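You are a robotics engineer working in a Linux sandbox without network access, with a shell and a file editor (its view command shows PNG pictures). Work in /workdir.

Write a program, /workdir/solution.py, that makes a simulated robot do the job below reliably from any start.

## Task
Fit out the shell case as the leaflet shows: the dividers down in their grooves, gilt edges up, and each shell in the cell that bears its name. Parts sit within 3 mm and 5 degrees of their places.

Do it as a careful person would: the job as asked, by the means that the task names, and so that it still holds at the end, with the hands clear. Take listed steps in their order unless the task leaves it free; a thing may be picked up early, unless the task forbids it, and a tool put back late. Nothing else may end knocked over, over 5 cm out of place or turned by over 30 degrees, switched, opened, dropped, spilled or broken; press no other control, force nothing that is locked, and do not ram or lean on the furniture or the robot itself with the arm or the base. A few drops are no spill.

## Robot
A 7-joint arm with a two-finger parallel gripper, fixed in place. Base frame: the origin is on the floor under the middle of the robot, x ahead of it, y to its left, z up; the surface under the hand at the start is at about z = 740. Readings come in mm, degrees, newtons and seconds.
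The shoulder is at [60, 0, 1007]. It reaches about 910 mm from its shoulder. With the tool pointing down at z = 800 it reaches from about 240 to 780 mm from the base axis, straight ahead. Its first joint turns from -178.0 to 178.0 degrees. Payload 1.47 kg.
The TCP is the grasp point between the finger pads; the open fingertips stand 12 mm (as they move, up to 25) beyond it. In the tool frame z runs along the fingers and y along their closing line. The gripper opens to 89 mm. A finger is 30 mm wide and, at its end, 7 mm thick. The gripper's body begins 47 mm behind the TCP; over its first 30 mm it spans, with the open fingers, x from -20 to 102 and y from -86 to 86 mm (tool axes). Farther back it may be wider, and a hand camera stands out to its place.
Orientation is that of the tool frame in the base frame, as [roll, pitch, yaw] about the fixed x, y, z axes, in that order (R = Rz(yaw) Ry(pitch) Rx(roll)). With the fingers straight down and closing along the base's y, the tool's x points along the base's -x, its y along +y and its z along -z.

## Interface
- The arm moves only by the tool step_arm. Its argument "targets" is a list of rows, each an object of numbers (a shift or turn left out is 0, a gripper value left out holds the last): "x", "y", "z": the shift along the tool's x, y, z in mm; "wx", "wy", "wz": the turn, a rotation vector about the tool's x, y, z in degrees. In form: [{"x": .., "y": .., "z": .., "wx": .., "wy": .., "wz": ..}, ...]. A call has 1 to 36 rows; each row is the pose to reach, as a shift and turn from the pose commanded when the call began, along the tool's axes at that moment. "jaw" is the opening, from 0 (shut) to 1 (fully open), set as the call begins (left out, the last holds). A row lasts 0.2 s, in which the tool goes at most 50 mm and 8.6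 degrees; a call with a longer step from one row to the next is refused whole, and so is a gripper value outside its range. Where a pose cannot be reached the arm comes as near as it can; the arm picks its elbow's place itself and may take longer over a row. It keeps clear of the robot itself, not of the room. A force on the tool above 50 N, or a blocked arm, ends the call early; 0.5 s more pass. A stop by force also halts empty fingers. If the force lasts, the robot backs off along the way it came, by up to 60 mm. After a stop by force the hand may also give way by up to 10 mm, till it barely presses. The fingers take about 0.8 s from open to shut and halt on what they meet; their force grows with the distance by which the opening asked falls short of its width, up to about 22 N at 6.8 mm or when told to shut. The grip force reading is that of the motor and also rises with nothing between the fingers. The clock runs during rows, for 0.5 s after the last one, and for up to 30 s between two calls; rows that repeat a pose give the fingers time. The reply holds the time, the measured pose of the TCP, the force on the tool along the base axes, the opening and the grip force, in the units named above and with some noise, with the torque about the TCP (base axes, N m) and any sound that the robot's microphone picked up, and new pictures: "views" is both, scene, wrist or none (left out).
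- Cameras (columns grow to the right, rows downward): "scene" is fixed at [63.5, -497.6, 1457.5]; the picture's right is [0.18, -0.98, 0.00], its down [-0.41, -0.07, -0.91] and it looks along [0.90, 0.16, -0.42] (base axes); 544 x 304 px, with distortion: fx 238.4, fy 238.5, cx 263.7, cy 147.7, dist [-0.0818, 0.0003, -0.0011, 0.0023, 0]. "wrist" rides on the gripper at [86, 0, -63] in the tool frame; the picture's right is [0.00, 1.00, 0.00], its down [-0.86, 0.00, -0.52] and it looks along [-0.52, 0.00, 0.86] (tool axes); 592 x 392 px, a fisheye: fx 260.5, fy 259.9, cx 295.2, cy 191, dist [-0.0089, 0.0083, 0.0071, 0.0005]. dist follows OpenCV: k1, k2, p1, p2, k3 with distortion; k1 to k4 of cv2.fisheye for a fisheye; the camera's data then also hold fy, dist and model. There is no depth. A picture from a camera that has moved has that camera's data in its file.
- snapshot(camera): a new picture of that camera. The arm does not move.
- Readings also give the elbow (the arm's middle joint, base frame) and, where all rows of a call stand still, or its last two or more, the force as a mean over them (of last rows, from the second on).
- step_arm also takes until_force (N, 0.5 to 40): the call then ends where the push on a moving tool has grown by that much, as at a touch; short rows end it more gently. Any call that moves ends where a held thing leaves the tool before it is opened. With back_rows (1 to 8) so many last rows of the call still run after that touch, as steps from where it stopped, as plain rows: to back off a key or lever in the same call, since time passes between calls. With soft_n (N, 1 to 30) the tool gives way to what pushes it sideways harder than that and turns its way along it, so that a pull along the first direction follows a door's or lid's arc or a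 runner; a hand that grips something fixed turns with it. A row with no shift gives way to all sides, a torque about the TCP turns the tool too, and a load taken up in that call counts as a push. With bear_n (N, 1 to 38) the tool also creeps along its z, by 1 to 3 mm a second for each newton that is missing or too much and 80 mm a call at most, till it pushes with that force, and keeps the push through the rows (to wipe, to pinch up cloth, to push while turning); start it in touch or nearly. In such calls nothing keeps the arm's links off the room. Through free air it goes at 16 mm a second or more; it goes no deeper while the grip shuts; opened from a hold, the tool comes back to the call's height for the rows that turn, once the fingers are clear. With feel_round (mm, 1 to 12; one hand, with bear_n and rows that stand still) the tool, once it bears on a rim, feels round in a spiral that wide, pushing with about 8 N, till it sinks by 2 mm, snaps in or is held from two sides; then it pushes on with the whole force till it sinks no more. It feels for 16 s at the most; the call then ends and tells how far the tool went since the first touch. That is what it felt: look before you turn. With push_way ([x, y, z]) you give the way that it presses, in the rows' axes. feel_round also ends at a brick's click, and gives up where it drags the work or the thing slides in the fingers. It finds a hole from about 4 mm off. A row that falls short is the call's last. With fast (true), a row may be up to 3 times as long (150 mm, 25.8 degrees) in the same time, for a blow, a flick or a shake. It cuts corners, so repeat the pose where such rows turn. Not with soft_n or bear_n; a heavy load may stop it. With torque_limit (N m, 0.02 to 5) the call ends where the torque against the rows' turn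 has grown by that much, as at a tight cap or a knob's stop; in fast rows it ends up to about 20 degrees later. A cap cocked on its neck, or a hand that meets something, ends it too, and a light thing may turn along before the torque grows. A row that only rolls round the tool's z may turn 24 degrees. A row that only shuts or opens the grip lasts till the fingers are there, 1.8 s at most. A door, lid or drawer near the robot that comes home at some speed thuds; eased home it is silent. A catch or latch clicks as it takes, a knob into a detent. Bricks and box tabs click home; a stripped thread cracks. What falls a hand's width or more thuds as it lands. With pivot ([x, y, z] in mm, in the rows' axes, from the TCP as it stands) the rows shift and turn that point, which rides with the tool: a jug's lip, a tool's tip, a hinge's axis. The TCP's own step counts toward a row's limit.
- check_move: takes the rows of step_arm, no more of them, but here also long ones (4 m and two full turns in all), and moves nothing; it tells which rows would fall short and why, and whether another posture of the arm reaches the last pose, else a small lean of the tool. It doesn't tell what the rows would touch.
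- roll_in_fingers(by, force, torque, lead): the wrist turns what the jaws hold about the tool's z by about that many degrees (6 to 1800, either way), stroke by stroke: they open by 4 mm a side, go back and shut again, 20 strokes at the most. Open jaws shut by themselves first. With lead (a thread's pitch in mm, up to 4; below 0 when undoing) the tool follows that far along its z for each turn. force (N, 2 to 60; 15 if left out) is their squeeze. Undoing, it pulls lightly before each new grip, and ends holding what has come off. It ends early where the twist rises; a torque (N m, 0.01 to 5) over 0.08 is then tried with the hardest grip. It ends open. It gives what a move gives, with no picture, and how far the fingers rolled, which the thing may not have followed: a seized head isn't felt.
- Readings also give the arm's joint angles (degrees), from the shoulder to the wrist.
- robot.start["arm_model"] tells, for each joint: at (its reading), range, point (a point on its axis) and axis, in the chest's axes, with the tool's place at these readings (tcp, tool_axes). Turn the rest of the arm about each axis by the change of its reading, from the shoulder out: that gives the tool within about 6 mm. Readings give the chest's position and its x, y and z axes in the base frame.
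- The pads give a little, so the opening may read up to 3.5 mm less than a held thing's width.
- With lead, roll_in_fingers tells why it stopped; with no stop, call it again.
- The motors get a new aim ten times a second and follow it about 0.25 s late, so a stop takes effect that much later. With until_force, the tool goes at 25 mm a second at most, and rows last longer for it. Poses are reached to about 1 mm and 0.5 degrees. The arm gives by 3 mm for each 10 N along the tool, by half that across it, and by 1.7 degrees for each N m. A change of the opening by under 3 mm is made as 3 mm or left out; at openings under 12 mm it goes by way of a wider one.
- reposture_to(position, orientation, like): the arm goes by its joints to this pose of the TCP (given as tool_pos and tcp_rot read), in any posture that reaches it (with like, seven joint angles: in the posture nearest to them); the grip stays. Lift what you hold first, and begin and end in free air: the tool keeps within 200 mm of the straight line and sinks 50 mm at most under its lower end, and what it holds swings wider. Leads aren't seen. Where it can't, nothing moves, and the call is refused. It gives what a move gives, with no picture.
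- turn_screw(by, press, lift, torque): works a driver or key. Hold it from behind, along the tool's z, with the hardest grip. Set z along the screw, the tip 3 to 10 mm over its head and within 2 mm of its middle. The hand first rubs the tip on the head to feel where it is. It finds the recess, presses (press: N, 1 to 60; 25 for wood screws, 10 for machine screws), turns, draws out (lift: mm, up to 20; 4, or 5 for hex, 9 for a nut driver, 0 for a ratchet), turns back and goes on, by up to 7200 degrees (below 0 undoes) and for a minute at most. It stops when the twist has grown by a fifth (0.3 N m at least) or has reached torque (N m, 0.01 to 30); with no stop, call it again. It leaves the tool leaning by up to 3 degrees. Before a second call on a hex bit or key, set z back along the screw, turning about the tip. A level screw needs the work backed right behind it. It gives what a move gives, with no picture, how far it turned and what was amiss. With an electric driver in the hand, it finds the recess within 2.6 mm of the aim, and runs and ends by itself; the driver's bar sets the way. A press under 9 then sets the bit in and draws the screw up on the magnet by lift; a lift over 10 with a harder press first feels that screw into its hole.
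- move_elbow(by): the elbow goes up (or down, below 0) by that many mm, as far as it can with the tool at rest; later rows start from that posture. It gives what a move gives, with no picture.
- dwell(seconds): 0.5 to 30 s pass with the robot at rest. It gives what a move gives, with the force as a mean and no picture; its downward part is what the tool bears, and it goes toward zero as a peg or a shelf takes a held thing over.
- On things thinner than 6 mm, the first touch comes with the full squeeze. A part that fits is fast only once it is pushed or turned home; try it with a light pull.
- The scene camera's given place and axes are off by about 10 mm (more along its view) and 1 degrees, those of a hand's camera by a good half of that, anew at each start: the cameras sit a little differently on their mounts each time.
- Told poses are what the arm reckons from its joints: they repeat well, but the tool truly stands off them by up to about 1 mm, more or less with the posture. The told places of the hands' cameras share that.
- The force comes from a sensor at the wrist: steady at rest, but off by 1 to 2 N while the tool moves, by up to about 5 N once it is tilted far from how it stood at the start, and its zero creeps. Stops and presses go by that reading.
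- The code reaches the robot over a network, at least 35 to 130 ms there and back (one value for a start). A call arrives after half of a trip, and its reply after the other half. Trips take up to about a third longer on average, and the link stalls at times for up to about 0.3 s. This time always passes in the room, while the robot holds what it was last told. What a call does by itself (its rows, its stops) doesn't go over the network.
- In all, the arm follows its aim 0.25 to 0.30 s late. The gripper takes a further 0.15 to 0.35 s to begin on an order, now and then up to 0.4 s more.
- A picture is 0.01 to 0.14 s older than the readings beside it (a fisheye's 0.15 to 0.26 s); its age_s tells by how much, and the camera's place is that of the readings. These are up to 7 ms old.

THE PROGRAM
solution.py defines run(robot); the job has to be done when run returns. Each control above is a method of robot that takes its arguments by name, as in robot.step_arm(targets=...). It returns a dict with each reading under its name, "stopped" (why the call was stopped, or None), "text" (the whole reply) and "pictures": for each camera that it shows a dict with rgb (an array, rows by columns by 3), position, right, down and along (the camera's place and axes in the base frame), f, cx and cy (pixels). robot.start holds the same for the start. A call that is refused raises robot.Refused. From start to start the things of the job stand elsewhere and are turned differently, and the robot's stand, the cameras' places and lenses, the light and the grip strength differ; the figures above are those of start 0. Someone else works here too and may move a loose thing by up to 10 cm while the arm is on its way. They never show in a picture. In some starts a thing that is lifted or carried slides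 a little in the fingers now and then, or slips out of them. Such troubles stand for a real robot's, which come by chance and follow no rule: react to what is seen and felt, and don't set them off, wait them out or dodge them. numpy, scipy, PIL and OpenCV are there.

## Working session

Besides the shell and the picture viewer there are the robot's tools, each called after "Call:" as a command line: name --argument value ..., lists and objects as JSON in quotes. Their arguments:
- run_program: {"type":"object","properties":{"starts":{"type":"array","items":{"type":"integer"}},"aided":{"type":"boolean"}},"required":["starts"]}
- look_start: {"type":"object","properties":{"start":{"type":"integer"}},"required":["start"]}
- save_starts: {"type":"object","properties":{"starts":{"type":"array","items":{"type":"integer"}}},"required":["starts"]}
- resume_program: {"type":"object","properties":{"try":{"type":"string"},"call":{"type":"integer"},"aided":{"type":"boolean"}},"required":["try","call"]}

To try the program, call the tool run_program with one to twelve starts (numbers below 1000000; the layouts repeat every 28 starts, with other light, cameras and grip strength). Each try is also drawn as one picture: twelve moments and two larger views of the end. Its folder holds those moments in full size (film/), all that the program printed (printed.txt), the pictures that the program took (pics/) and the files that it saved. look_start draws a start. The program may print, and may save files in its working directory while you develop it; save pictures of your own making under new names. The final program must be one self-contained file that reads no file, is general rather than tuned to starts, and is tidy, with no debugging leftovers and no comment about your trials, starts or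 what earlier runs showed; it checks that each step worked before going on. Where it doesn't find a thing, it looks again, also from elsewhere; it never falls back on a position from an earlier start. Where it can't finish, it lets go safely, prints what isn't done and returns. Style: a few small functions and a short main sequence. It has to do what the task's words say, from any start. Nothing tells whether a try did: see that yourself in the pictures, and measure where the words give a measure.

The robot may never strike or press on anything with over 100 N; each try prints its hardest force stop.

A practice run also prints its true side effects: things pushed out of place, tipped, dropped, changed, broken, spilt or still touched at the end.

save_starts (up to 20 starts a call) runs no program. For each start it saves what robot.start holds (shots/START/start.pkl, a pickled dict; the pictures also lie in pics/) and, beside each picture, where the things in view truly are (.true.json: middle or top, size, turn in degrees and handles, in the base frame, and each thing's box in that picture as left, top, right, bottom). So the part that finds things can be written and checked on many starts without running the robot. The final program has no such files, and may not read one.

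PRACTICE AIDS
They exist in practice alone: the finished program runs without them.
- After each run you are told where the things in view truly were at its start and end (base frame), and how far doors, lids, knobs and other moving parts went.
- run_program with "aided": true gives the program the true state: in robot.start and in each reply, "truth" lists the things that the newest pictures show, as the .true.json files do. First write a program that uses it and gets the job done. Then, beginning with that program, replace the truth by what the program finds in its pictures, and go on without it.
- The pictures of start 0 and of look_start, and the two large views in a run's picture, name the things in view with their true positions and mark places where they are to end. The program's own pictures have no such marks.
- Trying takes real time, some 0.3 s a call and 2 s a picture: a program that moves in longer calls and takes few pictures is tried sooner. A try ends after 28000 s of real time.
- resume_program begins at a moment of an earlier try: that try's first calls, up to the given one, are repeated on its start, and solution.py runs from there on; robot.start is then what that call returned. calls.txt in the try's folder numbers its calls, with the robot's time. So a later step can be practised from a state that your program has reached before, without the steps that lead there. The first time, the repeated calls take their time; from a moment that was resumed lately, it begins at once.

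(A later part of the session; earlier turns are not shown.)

```bash
cd /workdir && cat src/b_fit.py src/c_case.py
```

```text
# ---------------------------------------------------------------- finding things by colour

def tint(rgb):
    """Red over green, blue over green and brightness, all as logarithms."""
    red, green, blue = np.moveaxis(np.log(rgb + 12), -1, 0)
    return np.stack([red - green, blue - green, (red + green + blue) / 3], axis=-1)


def paint(usual, spread):
    """A function that tells how like this tint a colour is, from 0 to 1."""
    return lambda rgb: np.exp(-0.5 * np.sum(((tint(rgb) - usual) / spread) ** 2, axis=-1))


CLOTH = paint((-0.38, 0.00, 4.8), (0.12, 0.08, 1.0))
FELT = paint((-0.37, 0.29, 4.8), (0.16, 0.11, 1.0))
ROSEWOOD = paint((0.42, -0.15, 4.2), (0.22, 0.12, 0.7))
PAPER = paint((-0.03, -0.02, 5.3), (0.10, 0.08, 0.5))


def gold(rgb):
    return np.clip((np.minimum(rgb[..., 0], rgb[..., 1]) - rgb[..., 2] - 40) / 50, 0, 1)


def patch(half_x, half_y, x=0.0, y=0.0, step=2.0):
    return grid(pose_of(x, y, 0), half_x, half_y, step).reshape(-1, 3)


def border(half_x, half_y):
    return np.concatenate([patch(half_x, 0, y=side * half_y) for side in (-1, 1)]
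                          + [patch(0, half_y, x=side * half_x) for side in (-1, 1)])


def everywhere(points):
    return True


def search(view, pattern, area, half, step, turns, allowed=everywhere, telling=everywhere):
    """Where in the area a pattern of (paint, weight, spots) shows best; gives score and pose.

    Allowed tells where its middle may lie, and telling which points of the view count.
    """
    margin = int(max(np.linalg.norm(spots, axis=1).max() for *_, spots in pattern) / step) + 1
    points = grid(area, half[0] + margin * step, half[1] + margin * step, step)
    colours, seen = view.colours(points), view.sees(points) & telling(points)
    maps = {like: np.float32(like(colours) * seen) for like in {part[0] for part in pattern}}
    middles = points[margin:-margin, margin:-margin]
    wanted = allowed(middles)
    found = []
    for turn in turns:
        kernels = {like: np.zeros((2 * margin + 1,) * 2, np.float32) for like in maps}
        for like, weight, spots in pattern:
            cells = np.rint(to_world(pose_of(0, 0, 0, turn), spots) / step).astype(int) + margin
            np.add.at(kernels[like], (cells[:, 1], cells[:, 0]), weight / len(spots))
        scores = wanted * sum(cv2.matchTemplate(maps[p], kernels[p], cv2.TM_CCORR) for p in maps)
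        best = np.unravel_index(scores.argmax(), scores.shape)
        found.append((scores[best], pose_of(*middles[best], area[3] + turn)))
    return best_of(found)


def best_of(scored):
    return max(scored, key=lambda item: item[0])


# ---------------------------------------------------------------- measuring things by their edges

def edge(start, end, across, channel, spacing=4.0):
    """Rows of [point, direction, across, channel]; the colour channel rises across the edge."""
    start, end = np.array(start, float), np.array(end, float)
    points = np.linspace(start, end, max(int(np.linalg.norm(end - start) / spacing) + 1, 3))
    return np.array([[point, unit(end - start), across, channel] for point in points])


def trace(view, pose, edges, reach):
    """Look within reach (pixels) of each edge point; gives edges, pixels found and normals."""
    points = to_world(pose, edges[:, 0])
    pixels = view.project(points)
    along, across = (view.project(points + edges[:, i] @ axes(pose).T) - pixels for i in (1, 2))
    normals = unit(along)[:, ::-1] * [1, -1]
    normals *= np.sign(np.sum(normals * across, axis=1, keepdims=True))
    steps = np.arange(-reach - 3, reach + 3.1, 0.5)
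    lines = pixels[:, None] + normals[:, None] * steps[:, None]
    profiles = np.einsum("nkc,nc->nk", sample(view.rgb, lines), edges[:, 3])
    rise = ndimage.gaussian_filter1d(profiles, 1.8, order=1)[:, 5:-5]
    peak = rise[:, 1:-1].argmax(axis=1) + 1
    before, top, after = (rise[np.arange(len(peak)), peak + i] for i in (-1, 0, 1))
    found = view.sees(points) & (top > 1.2) & (top >= np.maximum(before, after))
    shift = steps[peak + 5] + 0.25 * (before - after) / np.minimum(before - 2 * top + after, -1e-6)
    return edges[found], (pixels + normals * shift[:, None])[found], normals[found]


def fit(views, model, pose, freedom, reaches=(14, 6, 3), loose_mount=False):
    """Fit the model's edges to the views; gives the share that fits, and the pose.

    Freedom is how far each value of the pose may be off, along the pose's own axes. The share is
    the smaller of those for edges that face along x and along y.
    """
    scale = np.r_[freedom, np.array([6, 6, 8, 1, 1, 1]) * loose_mount]
    mount, change = views[0].mount, np.zeros(12)

    def placed(change):
        for view in views:
            view.remount(compose(mount, (change * scale)[6:]))
        return compose(pose, (change * scale)[:6])

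    def misses(place):
        return np.concatenate([
            np.sum((view.project(to_world(place, found[:, 0])) - pixels) * normals, axis=1)
            for view, (found, pixels, normals) in zip(views, traces)])

    def count(edges):
        return np.bincount(np.abs(edges[:, 2, :2]).argmax(axis=1), minlength=2)

    place = pose
    for reach in reaches:
        edges = [model(to_local(place, view.position)) for view in views]
        traces = [trace(view, place, rows, reach) for view, rows in zip(views, edges)]
        change = optimize.least_squares(lambda c: np.r_[misses(placed(c)) * 6 / reach, c], change,
                                        loss="soft_l1" if reach > 4 else "cauchy", xtol=1e-4).x
        place = placed(change)
    in_view = sum(count(e[view.sees(to_world(place, e[:, 0]))]) for view, e in zip(views, edges))
    fitting = count(np.concatenate([found for found, *_ in traces])[np.abs(misses(place)) < 1])
    return (fitting / np.maximum(in_view, 3)).min(), place


# ---------------------------------------------------------------- the case and the leaflet

RIM, FLOOR = 774.0, 746.7
OUTSIDE, INSIDE = np.array([130.0, 112.0]), np.array([118.0, 100.0])
CELL = np.array([81.0, 69.0])
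WHOLE_TABLE = pose_of(560, 80, RIM), (340, 660)
GILT = np.array([0.5, 0.5, -1])
LEVEL = np.array([10, 10, 0, 3, 0, 0])
CASE = [(FELT, 0.4, patch(96, 78, step=6)), (ROSEWOOD, 0.4, border(124, 106)),
        (CLOTH, 0.2, border(146, 128))]
LEAFLET = [(PAPER, 0.6, patch(2, 204, x=6)), (CLOTH, 0.4, patch(4, 204, x=-9)),
           (PAPER, -0.1, patch(2, 8, 6, 224)), (PAPER, -0.1, patch(2, 8, 6, -224))]


def case_edges(eye, divided=False):
    """The edges of the case's rim as seen from eye (origin on the rim), and of its gilt grid."""
    edges = []
    for axis, side in itertools.product((0, 1), (-1, 1)):
        out, along, pitch = np.eye(3)[axis] * side, np.eye(3)[1 - axis], CELL[1 - axis]
        lines = [(OUTSIDE[axis], (-1, eye @ out < OUTSIDE[axis], 0)), (INSIDE[axis], (1, 0, -0.5))]
        lines += [(CELL[axis] / 2 - 3 * face, face * GILT) for face in (-1, 1)] * divided
        for (offset, channel), cell in itertools.product(lines, (-1, 0, 1)):
            middle, half = out * offset + along * pitch * cell, along * (pitch / 2 - 8)
            edges.append(edge(middle - half, middle + half, out, channel))
    return np.concatenate(edges)


def in_case(case, points, margin=0):
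    return np.all(np.abs(to_local(case, points)[..., :2]) < OUTSIDE + margin, axis=-1)


def cell_middle(case, points):
    """The middle of the nearest cell, in the case's frame."""
    return np.clip(np.rint(to_local(case, points)[..., :2] / CELL), -1, 1) * CELL


def against_ground(view, case, points):
    """Which points the camera sees against the cloth or a cell's floor, not the case's wood."""
    rays = points - view.position
    ends = [view.position + rays * (z - view.position[2]) / rays[..., 2:] for z in (FLOOR, RIM)]
    middle = cell_middle(case, ends[0])
    in_cell = [np.abs(to_local(case, end)[..., :2] - middle) < CELL / 2 - 4 for end in ends]
    return np.all(in_cell, axis=(0, -1)) | ~(in_case(case, ends[0], 2) | in_case(case, ends[1], 2))


def label_score(view, case):
    """How white the strips are where the names stand, if the case reads this way round."""
    strips = np.stack([patch(100, 3, y=row * CELL[1] + 25) for row in (-1, 0)])
    points = to_world(case - (RIM - FLOOR) * UP, strips)
    return np.sum(PAPER(view.colours(points)) * view.sees(points))


def spot_case(view):
    score, case = search(view, CASE, *WHOLE_TABLE, 5, range(0, 180, 4))
    return case if score > 0.4 else None


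def spot_leaflet(view):
    """The middle of the leaflet's lower front edge, heading into the leaflet."""
    score, foot = search(view, LEAFLET, pose_of(820, 100, TABLE), (150, 450), 3, range(-30, 31, 2))
    return foot if score > 0.72 else None


# ---------------------------------------------------------------- keeping clear

def box(pose, half_x, half_y, height):
    """An obstacle that stands on the table: the pose of its middle, and its half sizes."""
    return pose_of(*pose[:2], TABLE + height / 2, pose[3]), np.array([half_x, half_y, height / 2])


def hand_points(gap):
    """Points on the fingers, their links, the hand's body and its camera, in the tool's frame."""
    tip, inner = -tip_length(gap), gap / 2
    blocks = [(np.linspace(-15, 15, 7), [inner, inner + 7], tip + np.arange(0, 37, 4)),
              ([-8, -3, 3, 8], [inner + 13.8], tip + np.arange(8, 37, 4)),
              ([-15, 0, 15], [inner + 14, inner + 24], [tip + 40]),
              ([-20, 0, 20], [0, inner + 20, inner + 42], [47, 85]),
              ([-40, 40], [0, 40], [80, 160, 240]), ([70, 104], [0, 22], [45, 85]),
              ([-85], [0, 25], [110, 190])]
    half = np.array([point for block in blocks for point in itertools.product(*block)])
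    return np.r_[half, half * [1, -1, 1]]


def clearance(pose, gap, obstacles):
    """How near the hand comes to any of the obstacles; below zero it runs into one."""
    points, nearest = to_world(pose, hand_points(gap)), np.inf
    for middle, half in obstacles:
        beyond = np.abs(to_local(middle, points)) - half
        gaps = np.linalg.norm(np.maximum(beyond, 0), axis=1) + np.minimum(beyond.max(axis=1), 0)
        nearest = min(nearest, gaps.min())
    return nearest


def walls(case, divided=True):
    """The case's walls, and its dividers, as obstacles."""
    lines = [(124, 0, 6, 112), (0, 106, 130, 6), *[(40.5, 0, 3, 100), (0, 34.5, 118, 3)] * divided]
    return [box(moved(case, x * side, y * side), half_x, half_y, RIM - TABLE)
            for x, y, half_x, half_y in lines for side in (-1, 1)]


def leaning_face(foot):
    """The leaflet as an obstacle, with some room to spare."""
    face = compose(foot + pose_of(0, 0, 0, 0, -25), pose_of(90, 0, 150))
    return face, np.array([100.0, 222.0, 170.0])


# ---------------------------------------------------------------- looking around

CRUISE = 850.0
SWERVES = sorted(itertools.product((0, 30, -30, 60, -60, -100, -150), (0, 0.5, 1)),
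                 key=lambda swerve: abs(swerve[0]) + 140 * swerve[1])
STATIONS = [pose_of(*(SHOULDER[:2] + out * heading(way)), z, way, pitch)
            for way, out, z, pitch in ((45, 540, 990, 33), (10, 540, 990, 33), (-25, 540, 990, 33),
                                       (-40, 400, 980, 0), (0, 400, 980, 0), (40, 400, 980, 0))]


class Bench:
    """The arm, and where things were last seen."""

    def __init__(self, robot):
        self.arm = Arm(robot)
        self.case = self.leaflet = self.rack = self.rack_middle = None
        self.taken_at = self.in_hand = None
        self.rack_turn, self.roll_axis, self.divided = 0, 0, False
        self.shells, self.fallen, self.backs = {}, set(), {}

    def move_case(self, case):
        """Note a new place of the case, and of the shells that lie in it."""
        for shell, pose in self.shells.items():
            if in_case(self.case, pose[:3]):
                self.shells[shell] = compose(case, relative(self.case, pose))
        self.case = case

    def leave(self, place):
        """Note where the shell in the hand is left; if it is gone already, it has fallen."""
        if not self.arm.holding:
            self.fallen.add(self.in_hand)
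        self.shells[self.in_hand], self.in_hand = place, None

    def allows(self, pose, gap=FULL_GAP, spare=0.0):
        return reachable(pose, spare) and (
            self.leaflet is None or clearance(pose, gap, [leaning_face(self.leaflet)]) > 0)

    def route(self, start, goal):
        """Poses by way of which the tool crosses over: straight, swerving, or leaning less."""
        steps = np.linspace(0, 1, 6)[1:, None]
        for spare, (out, upright), part in itertools.product((8, 0), SWERVES, (0.25, 0)):
            vias = [start + t * (goal - start) for t in (part, 1 - part)]
            vias = [via + pose_of(*out * heading(azimuth(via)), 2 * upright * via[4], 0,
                                  -upright * via[4]) for via in vias]
            legs = [(start, vias[0], 0), (*vias, spare), (goal, vias[1], 0)]
            if all(self.allows(pose, self.arm.gap, margin)
                   for a, b, margin in legs for pose in a + steps * (b - a)):
                return vias if out or upright else []
        return []

    def travel(self, goal, height):
        """Rise to the height, cross over, and go on to the goal."""
        arm = self.arm
        ends = [np.r_[p[:2], max(p[2], height), p[3:]] for p in (arm.aim, goal)]
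        for pose in (ends[0], *self.route(*ends), ends[1], goal):
            if np.abs(pose - arm.aim).max() > 0.05:
                arm.go(pose)
        arm.aim = arm.aim + 0.3 * (arm.pose - arm.aim)

    def look_from(self, pose):
        arm = self.arm
        joints = arm.reply["joint angles"]
        if not arm.holding and (abs(joints[2]) > 50 or joints[5] < 0):
            way = azimuth(arm.aim)
            arm.slide(np.r_[arm.aim[:2], max(arm.aim[2], CRUISE), arm.aim[3:]])
            arm.slide(pose_of(*(SHOULDER[:2] + 420 * heading(way)), 960, way))
            arm.straighten()
        self.travel(pose, CRUISE)
        return self.arm.look()

    def look_down(self, target, height, pitches=(25, 33, 15, 5), yaws=None):
        """Look with the camera at this height straight over the target, or as near as it gets."""
        yaws = azimuth(target) + np.array([0, 40, -40, 80, -80]) if yaws is None else yaws
        for back, yaw, pitch in itertools.product(range(0, 301, 20), yaws, pitches):
            pose = unwound(pose_of(*target[:2], TABLE + height, yaw, pitch))
            pose[:3] -= axes(pose) @ [86, 0, 63] + np.r_[back * heading(azimuth(target)), 0]
            if pose[2] > RIM + 35 and self.allows(pose):
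                return self.look_from(pose)
        raise Trouble("there is no place to look from")

    def seek(self, what, spot, near=None, views=()):
        """Try spot on the views at hand, from over the last known place, then from all around."""
        close = (self.look_down(near, 260) for _ in range(near is not None))
        for view in itertools.chain(views, close, map(self.look_from, STATIONS)):
            found = spot(view)
            if found is not None:
                return found
        raise Trouble(f"{what} is not to be seen")


def calibrate(bench):
    """Look at the case from all sides, for its place and the true mounting of the camera."""
    for _ in range(4):
        rough = bench.seek("the case", spot_case, bench.case, [bench.look_down(bench.case, 250)])
        views = [bench.look_down(rough, 250)]
        for turn, height, ahead, left in ((-120, 900, -10, 0), (-120, 835, -25, 0), (0, 835, -25, 0),
                                          (0, 880, -25, -140), (0, 920, 0, 0), (0, 880, -25, 140),
                                          (120, 900, -10, 0), (120, 835, -25, 0)):
            pose = moved(pose_of(*rough[:2], height, azimuth(rough) + turn), ahead, left)
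            if bench.allows(pose):
                views.append(bench.look_from(pose))
        share, case = fit(views, case_edges, rough, LEVEL, (20, 10, 5, 3), loose_mount=True)
        bench.case = max((case, moved(case, turn=180)), key=lambda c: label_score(views[0], c))
        if share > 0.8:
            bench.arm.mount = views[0].mount
            return
    raise Trouble("the case cannot be measured")


def get_bearings(bench):
    views = [bench.look_from(pose) for pose in STATIONS[:2]][::-1]
    bench.leaflet = bench.seek("the leaflet", spot_leaflet, views=views)
    bench.case = bench.seek("the case", spot_case, views=views)
    calibrate(bench)


def sees_case(bench, view):
    """Measure the case anew in this view. False if it is not where it was."""
    share, case = fit([view], lambda eye: case_edges(eye, bench.divided), bench.case,
                      [10, 10, 2, 3, 0.5, 0.5])
    if share > 0.55:
        bench.move_case(pose_of(*case[:2], RIM, case[3]))
    return share > 0.55


def find_case(bench):
    """Look down on the case and measure it, wherever it stands now."""
    for _ in range(3):
        view = bench.look_down(bench.case, 230)
        if sees_case(bench, view):
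            return view
        bench.move_case(aligned(bench.seek("the case", spot_case, bench.case, [view]), bench.case[3]))
    raise Trouble("the case cannot be measured")


def close_on(bench, gap, what):
    """Close the fingers to this gap, and check that they hold something."""
    bench.taken_at = bench.arm.aim
    bench.arm.open_to(gap)
    if not bench.arm.holding:
        raise Trouble(f"the fingers did not get {what}")


def withdraw(arm):
    arm.slide(np.r_[arm.aim[:2], max(arm.aim[2], RIM + 40), arm.aim[3:]], 12)


def let_go(bench):
    """Set down whatever is held where it was taken from, and lift the hand clear."""
    arm = bench.arm
    try:
        if arm.holding:
            if distance(arm.aim, bench.taken_at) > 3:
                bench.travel(bench.taken_at + 50 * UP, CRUISE)
            arm.feel_down(bench.taken_at, 2)
    except Trouble:
        arm.feel_down(np.r_[arm.aim[:2], TABLE, arm.aim[3:]], 0)
    if bench.in_hand:
        bench.leave(pose_of(*arm.pose[:2], TABLE))
    if arm.holding:
        arm.open_to(arm.gap + 5)
    withdraw(arm)
```

```bash
cd /workdir && cat src/d_div.py
```

```text
# ---------------------------------------------------------------- the dividers

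HALF_LENGTH = {"long": 122.5, "short": 104.5}
GROOVES = [("long", pose_of(0, 34.5, 0)), ("long", pose_of(0, -34.5, 0)),
           ("short", pose_of(40.5, 0, 0, 90)), ("short", pose_of(-40.5, 0, 0, 90))]
DIVIDER_GAP, SLOT_PITCH, RACK = 28.0, 48.0, (90, 100)


def divider_pattern(kind):
    half = HALF_LENGTH[kind]
    pattern = [(gold, 0.6, patch(half, 0))]
    for side in (-1, 1):
        pattern += [(gold, -0.3, patch(half, 0, y=9 * side)),
                    (gold, 0.2, patch(6, 0, x=(half - 9) * side)),
                    (gold, -0.2, patch(6, 1, x=(half + 10) * side))]
    return pattern


def divider_edges(kind):
    """The outline of the gilt edge, which the notches cut into three on a long divider."""
    half = HALF_LENGTH[kind]
    edges = []
    for start, end in np.reshape([-half, *[-44, -37, 37, 44] * (kind == "long"), half], (-1, 2)):
        edges += [edge((start + 3, y, 0), (end - 3, y, 0), (0, -y / 3, 0), GILT) for y in (-3, 3)]
        edges += [edge((x, -1, 0), (x, 1, 0), (inward, 0, 0), GILT)
                  for x, inward in ((start, 1), (end, -1))]
    return lambda eye: np.concatenate(edges)


def measure_divider(view, kind, near):
    """The pose of the middle of the gilt edge, if a divider of this kind stands near there."""
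    score, rough = search(view, divider_pattern(kind), near, (30, 12), 1.5, np.arange(-3, 3.1, 0.75))
    for start in (rough, near) * int(score > 0.25):
        share, pose = fit([view], divider_edges(kind), start, LEVEL, (8, 5, 3))
        if share > 0.7:
            return pose
    return None


def spot_rack(view, case):
    """Roughly the pose of one of the dividers that stand outside the case."""
    score, line = search(view, divider_pattern("short"), *WHOLE_TABLE, 3, range(0, 180, 2),
                         lambda points: ~in_case(case, points))
    return line if score > 0.35 else None


def racked_dividers(bench, count):
    """The kinds and poses of the dividers in the rack, from the nearest to the farthest."""
    found = []
    for height in (240, 290, 200):
        line = bench.seek("the rack", lambda view: spot_rack(view, bench.case), bench.rack)
        view, found = bench.look_down(line, height), []
        line = search(view, divider_pattern("short"), line, (30, 24), 2, range(-8, 9))[1]
        for slot in range(-3, 4):
            for kind in HALF_LENGTH:
                pose = measure_divider(view, kind, moved(line, left=SLOT_PITCH * slot))
                if pose is not None and not in_case(bench.case, pose[:3]):
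                    found.append((kind, pose))
                    break
        if len(found) >= count:
            break
    if found:
        bench.rack = np.mean([pose for _, pose in found], axis=0)
    return sorted(found, key=lambda item: distance(item[1], SHOULDER))


def divider_grips():
    """Tool poses in a divider's frame, the handiest first."""
    grips = []
    for offset, pitch in itertools.product((13, 6, 0, -8, -20, -30, -45, -60), range(0, 41, 5)):
        lean = pose_of(offset, 0, -23 if offset > -50 else -17, 0, pitch)
        grip = compose(lean + 15 * np.sin(np.radians(pitch)) * UP, tip_length(6) * UP)
        grips.append((abs(pitch - 24) + abs(offset - 13 + pitch / 3), grip))
    return [grip for _, grip in sorted(grips, key=lambda item: item[0])]


def gripping_pose(bench, divider, grip, obstacles=()):
    """A tool pose that holds the divider so, from either end, with room to lift it; or None."""
    poses = [unwound(compose(moved(divider, turn=turn), grip)) for turn in (0, 180)]
    for pose in sorted(poses, key=lambda pose: abs(pose[3] - azimuth(pose))):
        if bench.allows(pose) and bench.allows(pose + 60 * UP) and clearance(pose, 14, obstacles) > 2:
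            return pose
    return None


def seating_pose(bench, kind, groove, grip):
    around = walls(bench.case, False) + walls(bench.case)[6:] * (kind == "short")
    return gripping_pose(bench, compose(bench.case, groove), grip, around)


def plan_divider(bench, kind, divider, groove):
    """A grip that suits both where the divider stands and its groove; or None."""
    return next((grip for grip in divider_grips() if gripping_pose(bench, divider, grip) is not None
                 and seating_pose(bench, kind, groove, grip) is not None), None)


def grip_divider(bench, kind, divider, grip, pose):
    """Measure the divider once more from just over the tool pose, and take hold of it."""
    arm = bench.arm
    arm.open_to(50)
    divider = measure_divider(bench.look_from(pose + 60 * UP), kind, divider)
    if divider is None:
        raise Trouble(f"the {kind} divider is no longer where it was")
    pose = compose(aligned(divider, pose[3]), grip)
    arm.open_to(DIVIDER_GAP)
    arm.go(pose + 30 * UP)
    arm.go(pose, 3, until_force=5)
    close_on(bench, 0, f"the {kind} divider")


def turn_rack(bench, handle, angles):
    """Turn the rack on the spot, by the first of the angles that suits, holding a short divider."""
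    side = np.sign(to_local(handle, bench.rack_middle[:3])[1])
    middle = moved(handle, left=1.5 * SLOT_PITCH * side)
    for angle, grip in itertools.product(angles, divider_grips()):
        start = gripping_pose(bench, handle, grip)
        turns = np.linspace(0, angle, 20)
        if start is not None and all(bench.allows(turned_about(start, middle, t)) for t in turns):
            grip_divider(bench, "short", handle, grip, start)
            stopped = bench.arm.follow([turned_about(bench.arm.aim, middle, t) for t in turns[1:]],
                                       until_force=12)
            bench.rack_turn += bench.arm.aim[3] - bench.taken_at[3]
            bench.arm.open_to(DIVIDER_GAP)
            withdraw(bench.arm)
            if not stopped:
                return
            break
    raise Trouble("the rack cannot be turned")


def fetch_divider(bench, kind, groove, left):
    """Take the farthest divider of this kind out of the rack, which holds so many; gives the grip.

    A rack that is partly out of reach is turned, and turned back before the last one is taken.
    """
    for _ in range(4):
        racked = racked_dividers(bench, left)
        divider = next((pose for name, pose in racked[::-1] if name == kind), None)
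        if divider is None:
            raise Trouble(f"there is no {kind} divider in the rack")
        if len(racked) == len(GROOVES):
            bench.rack_middle = bench.rack
        grip = plan_divider(bench, kind, divider, groove)
        if len(racked) == 1 and abs(bench.rack_turn) > 8:
            turn_rack(bench, divider, [-bench.rack_turn])
        elif grip is None:
            turn_rack(bench, racked[0][1], [
                angle for angle in sorted(range(-90, 91, 10), key=abs)[1:] if all(
                    plan_divider(bench, name, turned_about(pose, bench.rack_middle, angle * share),
                                 groove) is not None
                    for name, pose in racked for share in (0.65, 1))])
        else:
            grip_divider(bench, kind, divider, grip, gripping_pose(bench, divider, grip))
            return grip
    raise Trouble(f"the {kind} divider is out of reach")


def aim_divider(bench, kind, groove, grip):
    """Bring the held divider just over its groove; gives the tool pose that seats it."""
    arm, held = bench.arm, inverse(grip)
    for _ in range(3):
        pose = seating_pose(bench, kind, groove, grip)
        if pose is None:
            break
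        bench.travel(pose + 45 * UP, RIM + 55)
        view = arm.look()
        if not sees_case(bench, view):
            find_case(bench)
            continue
        divider = fit([view], divider_edges(kind), compose(view.tool, held), [4, 2, 0, 1, 0, 0],
                      (10, 5, 3))[1]
        held = relative(view.tool, divider)
        dbg('held', compose(grip, held), arm.gap)
        pose = compose(aligned(compose(bench.case, groove), pose[3]), inverse(held))
        arm.go(pose + 33 * UP, 10)
        return pose
    raise Trouble(f"the {kind} divider cannot be brought over its groove")


def lower_divider(arm, seat):
    """Lower the divider into its groove, trying a little to each side where it catches."""
    for shift in ((0, 0), (0, 0.6), (0, -0.6), (0.7, 0), (-0.7, 0), (0, 0), (0, 1.3), (0, -1.3),
                  (1.5, 0), (-1.5, 0), (2.5, 0), (-2.5, 0)):
        pose = moved(seat, *shift)
        arm.slide(pose + min(arm.aim[2] + 2.5 - seat[2], 33) * UP)
        arm.slide(pose - UP, 1, until_force=2.2)
        if 2 < arm.pose[2] - seat[2] < 20:
            dbg('  push', round(arm.pose[2] - seat[2], 1))
            arm.slide(pose - UP, 1, until_force=7)
        dbg('  lower', shift, round(arm.pose[2] - seat[2], 1), arm.reply['force'], arm.reply['ft_torque'])
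        if not arm.holding:
            break
        if arm.pose[2] < seat[2] + 5:
            return
    raise Trouble("the divider does not go into its groove")


def pressed_home(bench, kind, groove):
    """Press on the gilt edge with shut fingers. True if it is level with the rim."""
    arm = bench.arm
    seats = (seating_pose(bench, kind, groove, grip) for grip in divider_grips())
    seat = next((seat for seat in seats if seat is not None), None)
    if seat is None:
        raise Trouble(f"the {kind} divider is out of reach in the case")
    touch = seat + (RIM - to_world(seat, [-15, 0, -tip_length(0)])[2]) * UP
    arm.open_to(0)
    bench.travel(touch + 15 * UP, CRUISE)
    height = arm.feel_down(touch, 5, 8)
    withdraw(arm)
    dbg('pressed', round(height, 1))
    return abs(height) < 2


def fit_divider(bench, index):
    """Set a divider into its groove, until it is seen and felt to be down in it."""
    kind, groove = GROOVES[index]
    arm = bench.arm
    for _ in range(4):
        arm.open_to(FULL_GAP)
        divider = measure_divider(find_case(bench), kind, compose(bench.case, groove))
        if divider is None:
            grip = fetch_divider(bench, kind, groove, len(GROOVES) - index)
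        elif distance(divider, compose(bench.case, groove)) < 2.5 and pressed_home(bench, kind, groove):
            dbg('seated', compose(inverse(compose(bench.case, groove)), divider))
            return
        else:
            grip = plan_divider(bench, kind, divider, groove)
            grip_divider(bench, kind, divider, grip, gripping_pose(bench, divider, grip))
        arm.go(arm.aim + 15 * UP, 5)
        arm.go(arm.aim + 35 * UP, 15)
        lower_divider(arm, aim_divider(bench, kind, groove, grip))
        arm.open_to(14)
        withdraw(arm)
    raise Trouble(f"the {kind} divider is not down in its groove")
```

```bash
cd /workdir && cat src/e_shellsee.py src/f_shellmove.py
```

```text
# ---------------------------------------------------------------- the shells

def arc(half_x, half_y, angles, x=0.0, y=0.0):
    return heading(np.array(angles)).T * [half_x, half_y] + [x, y]


def mirrored(*half):
    return np.r_[half, np.array(half[::-1]) * [1, -1]]


def fivefold(*points):
    return np.concatenate([np.array(points) @ [heading(a), heading(a + 90)] for a in range(0, 360, 72)])


class Shell:
    """A kind of shell, in the frame in which the leaflet shows it.

    Level is the height of its outline. Where the outline fits in several turns, the light marks
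    (or dark ones, with a contrast of -1) tell them apart.
    """

    def __init__(self, name, cell, colour, height, level, outline, turns=1, marks=(), contrast=1):
        self.name, self.cell, self.height, self.level = name, CELL * cell, height, level
        self.turns, self.marks, self.contrast = turns, np.array(marks), contrast
        self.colour = np.float32(colour)
        ring = np.r_[outline, outline[:1]]
        along = np.r_[0, np.cumsum(np.linalg.norm(np.diff(ring, axis=0), axis=1))]
        steps = np.linspace(0, along[-1], 80, endpoint=False)
        self.outline = np.c_[tuple(np.interp(steps, along, ring[:, i]) for i in (0, 1)) + (0 * steps,)]
        self.inward = unit(np.cross(UP[:3], np.gradient(self.outline, axis=0)))
        self.inward *= -np.sign(np.sum(self.inward * self.outline))
        length, width = np.ptp(self.outline[:, :2], axis=0)
        self.slender, self.wide = length > 1.3 * width, width > 48
        self.holds = (0, 180) if self.slender else (90, 270)
        self.waist = -13 if name == "turret" else -99
        self.rolls = name in ("whelk", "turret", "olive")
        self.paint = paint(tint(self.colour), (0.12 + 0.2 * (name == "starfish"), 0.13, 0.6))

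    def upset(self):
        """The shell as it may show after a fall: its rim on top, in the colours of either side."""
        other = copy.copy(self)
        belly = paint(tint(np.float32(BELLIES.get(self.name, self.colour))), (0.1, 0.08, 0.5))
        other.paint = lambda rgb: np.maximum(self.paint(rgb), belly(rgb))
        other.level, other.turns = self.height, 1
        return other

    def pattern(self, like):
        body = np.concatenate([self.outline * size for size in (0.3, 0.55, 0.7, 0.85)])
        return [(like, 1, body), (like, -0.7, self.outline - 4 * self.inward)]

    def against(self, ground):
        """A function that tells the shell (1) from this ground (0), in light or shadow."""
        way = unit(self.colour - (self.colour @ unit(ground)) * unit(ground))
        full = min(0.7 * unit(self.colour) @ way, 0.28)
        return lambda rgb: np.clip(rgb @ way / (np.linalg.norm(rgb, axis=-1) + 20) / full, 0, 1)


Sighting = collections.namedtuple("Sighting", "score share size pose")
BELLIES = {"cockle": (205, 203, 175), "cowrie": (135, 119, 106)}
ROUND = range(0, 360, 10)
SHELLS = [
    Shell("scallop", (-1, 1), (220, 148, 160), 15, 2, mirrored(
        (24.3, 14.7), (18, 15), (15.3, 13), (2, 27.3), (-6, 26.8), (-13.7, 23.3), (-20.2, 16.3),
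        (-23.7, 8), (-24.5, 1))[:, ::-1]),
    Shell("whelk", (0, 1), (205, 142, 80), 27, 13, mirrored(
        (-29.3, 0.7), (-12, 6.7), (3.5, 14), (12.5, 15), (16, 11), (20, 10), (29.3, 0.5))),
    Shell("cockle", (1, 1), (165, 149, 111), 19, 3, arc(21.9, 23.9, ROUND), 360, np.concatenate(
        [arc(21.8 * f, 23.9 * f, np.arange(2.2, 360, 12), y=10.7 * (1 - f))
         for f in np.arange(0.35, 0.83, 0.05)])),
    Shell("cowrie", (-1, 0), (88, 58, 44), 20, 8, mirrored(
        (-23.7, 3), (-21, 8.5), (-15.3, 12.7), (-7, 15.3), (2, 15), (13.3, 12), (19.3, 8), (23.8, 2)),
        2, [(-19.3, 5.3), (8.5, 9), (8.4, 0), (-15.2, 6.7), (13.8, 7.1), (-1.9, 6.5), (-7.9, -1.9)]),
    Shell("starfish", (0, 0), (155, 42, 32), 14, 3, fivefold((27.5, 0), (21.3, 4), (10.2, 7.4), (10.4, 19)),
          5, [(-13.9, 11.6), (14.1, 0.4), (4.5, -8.1), (-12.4, 5.8), (8.2, -1.9), (-0.7, 8.1), (8.8, -16.4)]),
    Shell("moon snail", (1, 0), (160, 176, 190), 21, 6, arc(19.9, 19.9, ROUND), 360, np.r_[
        arc(15.2, 15.2, range(85, 167, 4)), arc(10.1, 10.1, range(230, 358, 8), x=1.9)], -1),
    Shell("turret", (-1, -1), (210, 203, 128), 18, 9, mirrored(
        (-31.5, 1), (-30.3, 3.3), (-26.5, 5.3), (-23.5, 9.3), (-20.5, 10.3), (18, 3.5), (31.5, 0.7))),
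    Shell("urchin", (0, -1), (135, 172, 128), 22, 8, arc(20.9, 20.9, ROUND), 360, np.r_[
        fivefold(*np.concatenate([arc(r, r, (3, 21)) for r in (11, 15)])),
        [(14.9, 11.1), (-0.7, -18.9), (18.4, -3.7), (1.6, 7.7), (-5.1, -17.2), (11.7, -6.9),
         (-14.4, -7.2), (7, 11.6)]]),
    Shell("olive", (1, -1), (122, 100, 165), 20, 10, mirrored(
        (-25.8, 1), (-24.3, 3.7), (-16.7, 8), (-3.5, 10.5), (8, 11), (15.7, 9), (18.5, 5), (25.8, 0.5))),
]


def ground_colour(view, pose):
    around = view.colours(grid(pose, 36, 36, 3)).reshape(-1, 3)
    return np.average(around, axis=0, weights=CLOTH(around) + FELT(around) + 1e-9)


def settle(view, shell, solid, pose, telling):
    """Lay the outline on the edge of the solid patch; gives the share that fits, size and pose."""
    soft = cv2.GaussianBlur(solid(view.colours(grid(pose, 44, 44, 0.5))), (0, 0), 2.6)
    outline = shell.outline[telling(to_world(pose, shell.outline - 2 * shell.inward))]

    def misses(change):
        places = to_world(pose_of(*change[:2], 0, change[2]), outline * (1 + change[3] / 25))
        return np.r_[ndimage.map_coordinates(soft, (places[:, 1::-1].T + 44) * 2, order=1) - 0.6,
                     change / 50]

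    best = optimize.least_squares(misses, np.zeros(4), loss="cauchy", f_scale=0.12)
    share = np.sum(np.abs(best.fun[:-4]) < 0.17) / max(len(outline), 50)
    return share, 1 + best.x[3] / 25, moved(pose, *best.x[:2], turn=best.x[2])


def turn_by_marks(view, shell, pose):
    """Of the turns that the outline allows, the one in which the shell's marks show best."""
    dome = grid(np.zeros(6), 32, 32, 0.25)
    bulge = 1 - np.sum((dome[..., :2] / shell.outline[:, :2].max(axis=0)) ** 2, axis=-1)
    dome[..., 2] = (shell.height - shell.level) * np.sqrt(np.maximum(bulge, 0))
    shade = np.log(view.colours(to_world(pose, dome))[..., 1] + 12)
    detail = cv2.GaussianBlur(shade, (0, 0), 1.5) - cv2.GaussianBlur(shade, (0, 0), 8)
    turns = np.arange(0, 360, 360 / shell.turns)
    marks = np.stack([shell.marks @ [heading(turn), heading(turn + 90)] for turn in turns])
    scores = [shell.contrast * sample(detail, (marks + shift[:2] + 32) * 4).mean(axis=1)
              for shift in patch(0.3, 0.3, step=0.3)]
    return moved(pose, turn=turns[np.max(scores, axis=0).argmax()])


def measure_shell(view, shell, near, case):
    """How well the shell's colour and outline show near there, its apparent size and its pose.

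    Both near and the pose are at the height of what the shell lies on.
    """
    def telling(points):
        return against_ground(view, case, points)

    score, pose = search(view, shell.pattern(shell.paint), near + shell.level * UP, (16, 16), 2,
                         range(0, 360, 15), telling=telling)
    solid = shell.against(ground_colour(view, pose))
    rims = [(solid, side, shell.outline + 1.5 * side * shell.inward) for side in (1, -1)]
    pose = search(view, shell.pattern(solid) + rims, pose, (10, 10), 0.5, range(0, 360, 4),
                  telling=telling)[1]
    share, size, pose = settle(view, shell, solid, pose, telling)
    if shell.turns > 1:
        pose = turn_by_marks(view, shell, pose)
    return Sighting(score, share, size, pose - shell.level * UP)


def spot_shell(view, shell, case, shunned):
    """Where the shell's colour shows best, on the cloth or in the case, away from shunned places."""
    def best_in(area, half, inside, extra):
        def allowed(points):
            apart = [np.hypot(*np.moveaxis(points - pose[:3], -1, 0)[:2]) > 18 for pose in shunned]
            return np.all([in_case(case, points) == inside, *apart], axis=0)

        return search(view, shell.pattern(shell.paint) + extra, area - 20 * UP, half, 3,
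                      range(0, 360 // shell.turns, 20), allowed,
                      lambda points: against_ground(view, case, points))

    outside, spot = best_in(*WHOLE_TABLE, False, [(CLOTH, 0.5, border(38, 38))])
    return best_of([(outside - 0.45, spot), best_in(case, INSIDE, True, [])])


def speckles(view, shell, pose):
    """The fine pattern on the back of a shell that is round like a barrel."""
    back = grid(np.zeros(6), 20, 8, 0.4)
    bulge = np.sqrt(np.maximum(shell.level ** 2 - back[..., 1] ** 2, 0))
    back[..., 2] = shell.level + bulge * (1 - (back[..., 0] / 32) ** 2)
    shade = np.log(view.colours(to_world(pose, back))[..., 1] + 12)
    detail = cv2.GaussianBlur(shade, (0, 0), 1) - cv2.GaussianBlur(shade, (0, 0), 2.5)
    detail -= detail.mean(axis=1, keepdims=True)
    return np.tanh(detail / np.abs(detail).mean())


def silhouette(bench, view, shell, near):
    """The points that the shell covers as seen from above, however it lies; none if it is absent."""
    points = grid(near + 12 * UP, 70, 70, 1)
    colours, telling = view.colours(points), against_ground(view, bench.case, points)
    like = shell.paint(colours)
    solid = shell.against(ground_colour(view, near))(colours) > 0.6
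    solid &= telling & (CLOTH(colours) + FELT(colours) < 0.3)
    solid &= (np.abs(to_local(bench.rack_middle, points)[..., :2]) > RACK).any(axis=-1)
    for other, pose in bench.shells.items():
        if other.name != shell.name:
            foreign = (distance(points.T, pose).T < 38) & (other.paint(colours) > like)
            solid, like = solid & ~foreign, like * ~foreign
    heart = ndimage.gaussian_filter(like * telling, 4) * (distance(points.T, near).T < 22)
    if heart.max() < 0.3:
        return np.zeros((0, 3))
    away = ndimage.distance_transform_edt(heart < heart.max())
    core = (ndimage.distance_transform_edt(solid) > 4.5) & (away < 24) | (away < 3)
    likely = (solid & (PAPER(colours) < 0.1) | (like > 0.3)) & (away < 36)
    labels = np.select([core, likely, away < 48], [cv2.GC_FGD, cv2.GC_PR_FGD, cv2.GC_PR_BGD])
    shades = np.clip((tint(colours) - [0, 0, 4.2]) * [90, 90, 40] + 128, 0, 255)
    labels = cv2.grabCut(np.uint8(shades), np.uint8(labels), None, None, None, 2,
                         cv2.GC_INIT_WITH_MASK)[0]
    parts = ndimage.label(ndimage.binary_opening(labels % 2, np.ones((3, 3))))[0]
    return points[parts == parts[away == 0].max()]


# ---------------------------------------------------------------- moving the shells

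LAY = -4.0
PLAY = 1.6


def shell_place(case, shell, lay=LAY):
    """Where the leaflet shows the shell: in the middle of its cell, a little below the name."""
    middle = (shell.outline.min(axis=0) + shell.outline.max(axis=0)) / 2
    return compose(case, pose_of(shell.cell[0] - middle[0], shell.cell[1] + lay, FLOOR - RIM))


class Grip:
    """A hold on a shell: the tool's pose in the shell's frame, with the tips on the ground.

    A slender shell that is taken askew turns square to the fingers as they close.
    """

    def __init__(self, shell, turn, pitch):
        square = pose_of(0, 0, 0, 180 * round(turn / 180) if shell.slender else turn)
        spots = to_local(square, shell.outline[shell.outline[:, 0] > shell.waist])
        touches = [spots[side > side.max() - 0.2] for side in (-spots[:, 1], spots[:, 1])]
        forked = any(np.diff(np.sort(touch[:, 0])).max(initial=0) > 10 for touch in touches)
        right, left = (touch.mean(axis=0) for touch in touches)
        spread, (ahead, aside, _) = abs(left[0] - right[0]), (left + right) / 2
        behind = min(shell.level / np.tan(np.radians(2 * pitch + 0.01)), 15)
        slack = max(min(behind - 8 - spread / 2, abs(ahead)), 0)
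        if shell.waist > -30:
            ahead, slack = (shell.waist + 15) * heading(square[3])[0], 0
        middle = moved(square, ahead - slack * np.sign(ahead), aside, turn=turn - square[3])
        spots = to_local(middle, shell.outline)
        self.middle, self.skew, self.width = middle, abs(turn - square[3]), left[1] - right[1]
        self.span = 2 * np.abs(spots[np.abs(spots[:, 0]) < 22, 1]).max()
        self.square = spread < 1.5 and not forked
        self.sound = self.skew <= 54 and spread <= 2 * behind + 3 and not (forked and pitch)
        self.pose = compose(moved(middle, -behind) + pose_of(0, 0, 0, 0, pitch),
                            pose_of(15, 0, tip_length(self.width)))

    def on(self, pose):
        return unwound(compose(pose, self.pose))


def first_clear(start, end, gap, obstacles, margin=0.5):
    """The first pose on the way from start to end at which the hand is clear; or None."""
    poses = np.linspace(start, end, int(2 * np.linalg.norm((end - start)[:3])) + 2)
    return next((pose for pose in poses if clearance(pose, gap, obstacles) > margin), None)


def surroundings(bench, shell):
    """Everything that the hand has to keep off while it handles this shell."""
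    others = [box(pose, *np.abs(other.outline[:, :2]).max(axis=0) + 1, other.height)
              for other, pose in bench.shells.items()
              if other is not shell and not in_case(bench.case, pose[:3])]
    return walls(bench.case) + others + [box(bench.rack_middle, *RACK, 15)]


def opening(bench, shell, pose, grip):
    """How wide the fingers can be as they come down for this grip; None if they cannot come."""
    tool, obstacles = grip.on(pose), surroundings(bench, shell)
    if all(bench.allows(tool + up * UP, grip.span + 10) for up in (0, 50)):
        for room in (10, 7, 4):
            if all(clearance(tool + up * UP, grip.span + room, obstacles) > room / 5 - 0.7
                   for up in (0, 15, 30)):
                return grip.span + room
    return None


def entry(bench, shell, grip):
    """The lowest tool pose in the shell's cell at which the fingers can let go; or None."""
    tool = grip.on(shell_place(bench.case, shell, -1 if shell.slender else -2.5))
    tool = first_clear(tool, tool + (30 if shell.wide else 0) * UP, grip.width + PLAY,
                       walls(bench.case), 0.3)
    if tool is not None and all(bench.allows(tool + up * UP, grip.width) for up in (0, 40)):
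        return tool
    return None


def direct_grip(bench, shell, pose):
    """A grip that takes the shell from this pose straight to its place; or None."""
    for pitch in (0, 10, 20):
        grips = [Grip(shell, turn, pitch) for turn in shell.holds]
        grips = [grip for grip in grips if grip.sound and opening(bench, shell, pose, grip)
                 and entry(bench, shell, grip) is not None]
        if grips:
            return min(grips, key=lambda grip: abs(wrap(grip.on(pose)[3] - azimuth(pose))))
    return None


def spare_grips(bench, shell, pose):
    """All grips that can take the shell from this pose, the surest first."""
    grips = [(pitch, Grip(shell, turn, pitch))
             for turn in range(0, 360, 18) for pitch in range(0, 51, 10)]
    grips.sort(key=lambda item: item[0] + 1.5 * item[1].skew)
    return (grip for _, grip in grips if grip.sound and opening(bench, shell, pose, grip))


def take_shell(bench, shell, pose, grip):
    """Feel for the ground on both sides of the shell, grip it and lift it over the case's rim."""
    arm, tool, gap = bench.arm, grip.on(pose), opening(bench, shell, pose, grip)
    shorter = (tip_length(grip.width) - tip_length(gap)) * np.cos(np.radians(tool[4]))
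    arm.open_to(gap)
    bench.travel(tool + 35 * UP, RIM + 40)
    ground = arm.feel_down(tool - shorter * UP, 3)
    if ground > 2:
        raise Trouble(f"the fingers came down on something by the {shell.name}")
    arm.go(tool + (ground - 0.3) * UP)
    close_on(bench, grip.width - 9, f"the {shell.name}")
    bench.in_hand = shell
    dbg('  took', shell.name, 'turn', grip.pose[3], 'pitch', round(grip.pose[4]), 'w', round(grip.width, 1), 'open', round(gap, 1), 'gap', arm.gap, 'ground', round(ground, 1), arm.reply['force'])
    arm.go(tool + 48 * UP, 10)
    if not arm.holding:
        raise Trouble(f"the {shell.name} slipped out")


def come_free(arm, rest, gap):
    """Open and withdraw from a cell, but not while a finger leans on a divider and would lift it."""
    arm.open_to(gap)
    for _ in range(3):
        push = (arm.force - rest) @ axes(arm.aim)[:, 1]
        if abs(push) < 0.8:
            break
        dbg('  unload', round(push, 1), arm.reply['grip_force'])
        arm.slide(moved(arm.aim, left=0.5 * np.sign(push)))
    withdraw(arm)


def lay_in_cell(bench, shell, grip):
    """Lay the held shell in its place, or let it go as low over it as the fingers fit."""
    arm = bench.arm
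    for _ in range(2):
        bench.travel(grip.on(shell_place(bench.case, shell)) + 42 * UP, 0)
        if sees_case(bench, arm.look()):
            break
        find_case(bench)
    tool, place = entry(bench, shell, grip), grip.on(shell_place(bench.case, shell))
    if tool is None:
        raise Trouble(f"the cell of the {shell.name} is out of reach")
    arm.go(np.r_[tool[:2], place[2] + 36, tool[3:]])
    rest, height = arm.force, arm.feel_down(tool, 0 if shell.wide else 3)
    dbg('  laid', 'drop', round(tool[2] - place[2], 1), 'met', round(height, 1), arm.reply['force'], arm.gap)
    if height > 5 or not arm.holding:
        raise Trouble(f"the {shell.name} does not go into its cell")
    tool[2] = place[2] = arm.pose[2]
    nearest = first_clear(place, tool, arm.gap + PLAY, walls(bench.case), 0.1)
    if nearest is not None and not shell.wide:
        arm.go(nearest)
    bench.leave(shell_place(bench.case, shell))
    come_free(arm, rest, arm.gap + PLAY + shell.wide)


def free_spots(bench, shell, near):
    """A few bare places on the table, well within reach, the nearest first."""
    view = bench.look_down(pose_of(*(SHOULDER[:2] + 480 * heading(azimuth(near))), 0), 280)
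    spots = [pose_of(*(SHOULDER[:2] + out * heading(way)), TABLE)
             for out in range(360, 601, 40) for way in range(-50, 61, 5)]
    taken = [pose for other, pose in bench.shells.items() if other is not shell]
    found = []
    for spot in sorted(spots, key=lambda spot: distance(spot, near)):
        around = grid(spot, 45, 45, 5)
        if (all(distance(spot, pose) > 80 for pose in taken) and not in_case(bench.case, spot[:3], 70)
                and np.mean(CLOTH(view.colours(around)) * view.sees(around) > 0.3) > 0.97):
            found.append(spot)
    return found[:8]


def restage(bench, shell, pose, suits):
    """Lay the shell on a bare place, turned to suit the next step. False if there is no way."""
    grips = spare_grips(bench, shell, pose)
    first = next(grips, None)
    spots = free_spots(bench, shell, pose) if first else []
    for grip in itertools.chain([first], grips):
        for spot, turn in itertools.product(spots, sorted(range(-180, 180, 30), key=abs)):
            goal = moved(spot, turn=pose[3] + turn)
            square = moved(goal, turn=wrap(grip.pose[3], 180) * shell.slender)
            if opening(bench, shell, goal, grip) and all(
                    suits(bench, shell, moved(square, turn=t)) for t in (-25, 0, 25)):
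                take_shell(bench, shell, pose, grip)
                bench.travel(grip.on(goal) + 48 * UP, 0)
                set_down(bench, grip.on(goal), goal)
                return True
    return False


def set_down(bench, tool, place):
    """Lower the held shell till it touches the table, and let it go."""
    arm = bench.arm
    arm.feel_down(tool, 3)
    bench.leave(place)
    arm.open_to(arm.gap + 8)
    withdraw(arm)


def pinches(bench, shell, pose, goal):
    """Ways to draw the shell to the goal by its flanks: worth, gap, width, first and last pose."""
    off, obstacles = relative(pose, goal), walls(bench.case)
    twist, shift = np.clip(wrap(off[3]), -30, 30), np.hypot(*off[:2])
    if shell.wide:
        goal, twist = moved(pose, *off[:2] * (1 + 1.2 / max(shift, 2))), twist + np.clip(twist / 2, -2, 2)
    for turn in range(0, 360, 180 if shell.slender else 18):
        grip = Grip(shell, turn, 0)
        ends = [grip.on(pose), grip.on(np.r_[goal[:3], pose[3] + twist, 0, 0])]
        ends[1][3] = ends[0][3] + twist
        gap = next((gap for gap in np.arange(grip.width + 8, 5, -1)
                    if all(clearance(end, gap, obstacles) > 1.3 for end in ends)), 0)
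        if gap and all(bench.allows(end + up * UP, gap) for end in ends for up in (0, 40)):
            along = abs(heading(turn + 90) @ off[:2]) / max(shift, abs(twist), 1)
            yield min(gap / grip.width, 1.1) + 0.4 * along, gap, grip.width, *ends


def draw_shell(bench, shell, pose, goal, choice):
    """Draw the shell to the goal in its cell: pinched, nudged, or pressed on where it is flat."""
    arm = bench.arm
    ways = sorted(pinches(bench, shell, pose, goal), key=lambda way: -way[0])[:4]
    if not ways:
        raise Trouble(f"the {shell.name} cannot be reached in its cell")
    _, gap, width, start, end = ways[choice % len(ways)]
    arm.open_to(gap)
    bench.travel(start + 32 * UP, RIM + 40)
    rest = arm.force
    arm.slide(start - 2 * UP, 1.5, until_force=2.5)
    height = arm.pose[2] - start[2]
    dbg('  draw', 'turn', round(wrap(start[3] - pose[3])), 'gap', round(gap, 1), round(width, 1), 'h', round(height, 1), arm.force - rest, arm.gap, 0 + (height < 8 and not shell.wide))
    if shell.wide or height > 0.75 * shell.height:
        arm.follow(np.linspace(start, end, 7)[[0, 0, 0, 1, 2, 3, 4, 5, 6]] + height * UP, bear_n=3)
    elif height < 8 or shell.rolls:
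        down = (height - 0.5 if height > 2 else 0.5) * UP
        arm.open_to(min(gap, width - 2) - 4, start + down)
        arm.follow(np.linspace(start, end, 9)[1:] + down)
        gap = min(arm.gap + PLAY, gap)
    else:
        end = np.r_[end[:3] + 0.4 * unit(end[:3] - start[:3] + 1e-6), start[3:]]
        arm.follow(np.linspace(start, end, 6)[[0, 1, 2, 3, 4, 5, 5]] + (height + 1) * UP)
    come_free(arm, rest, gap)
```

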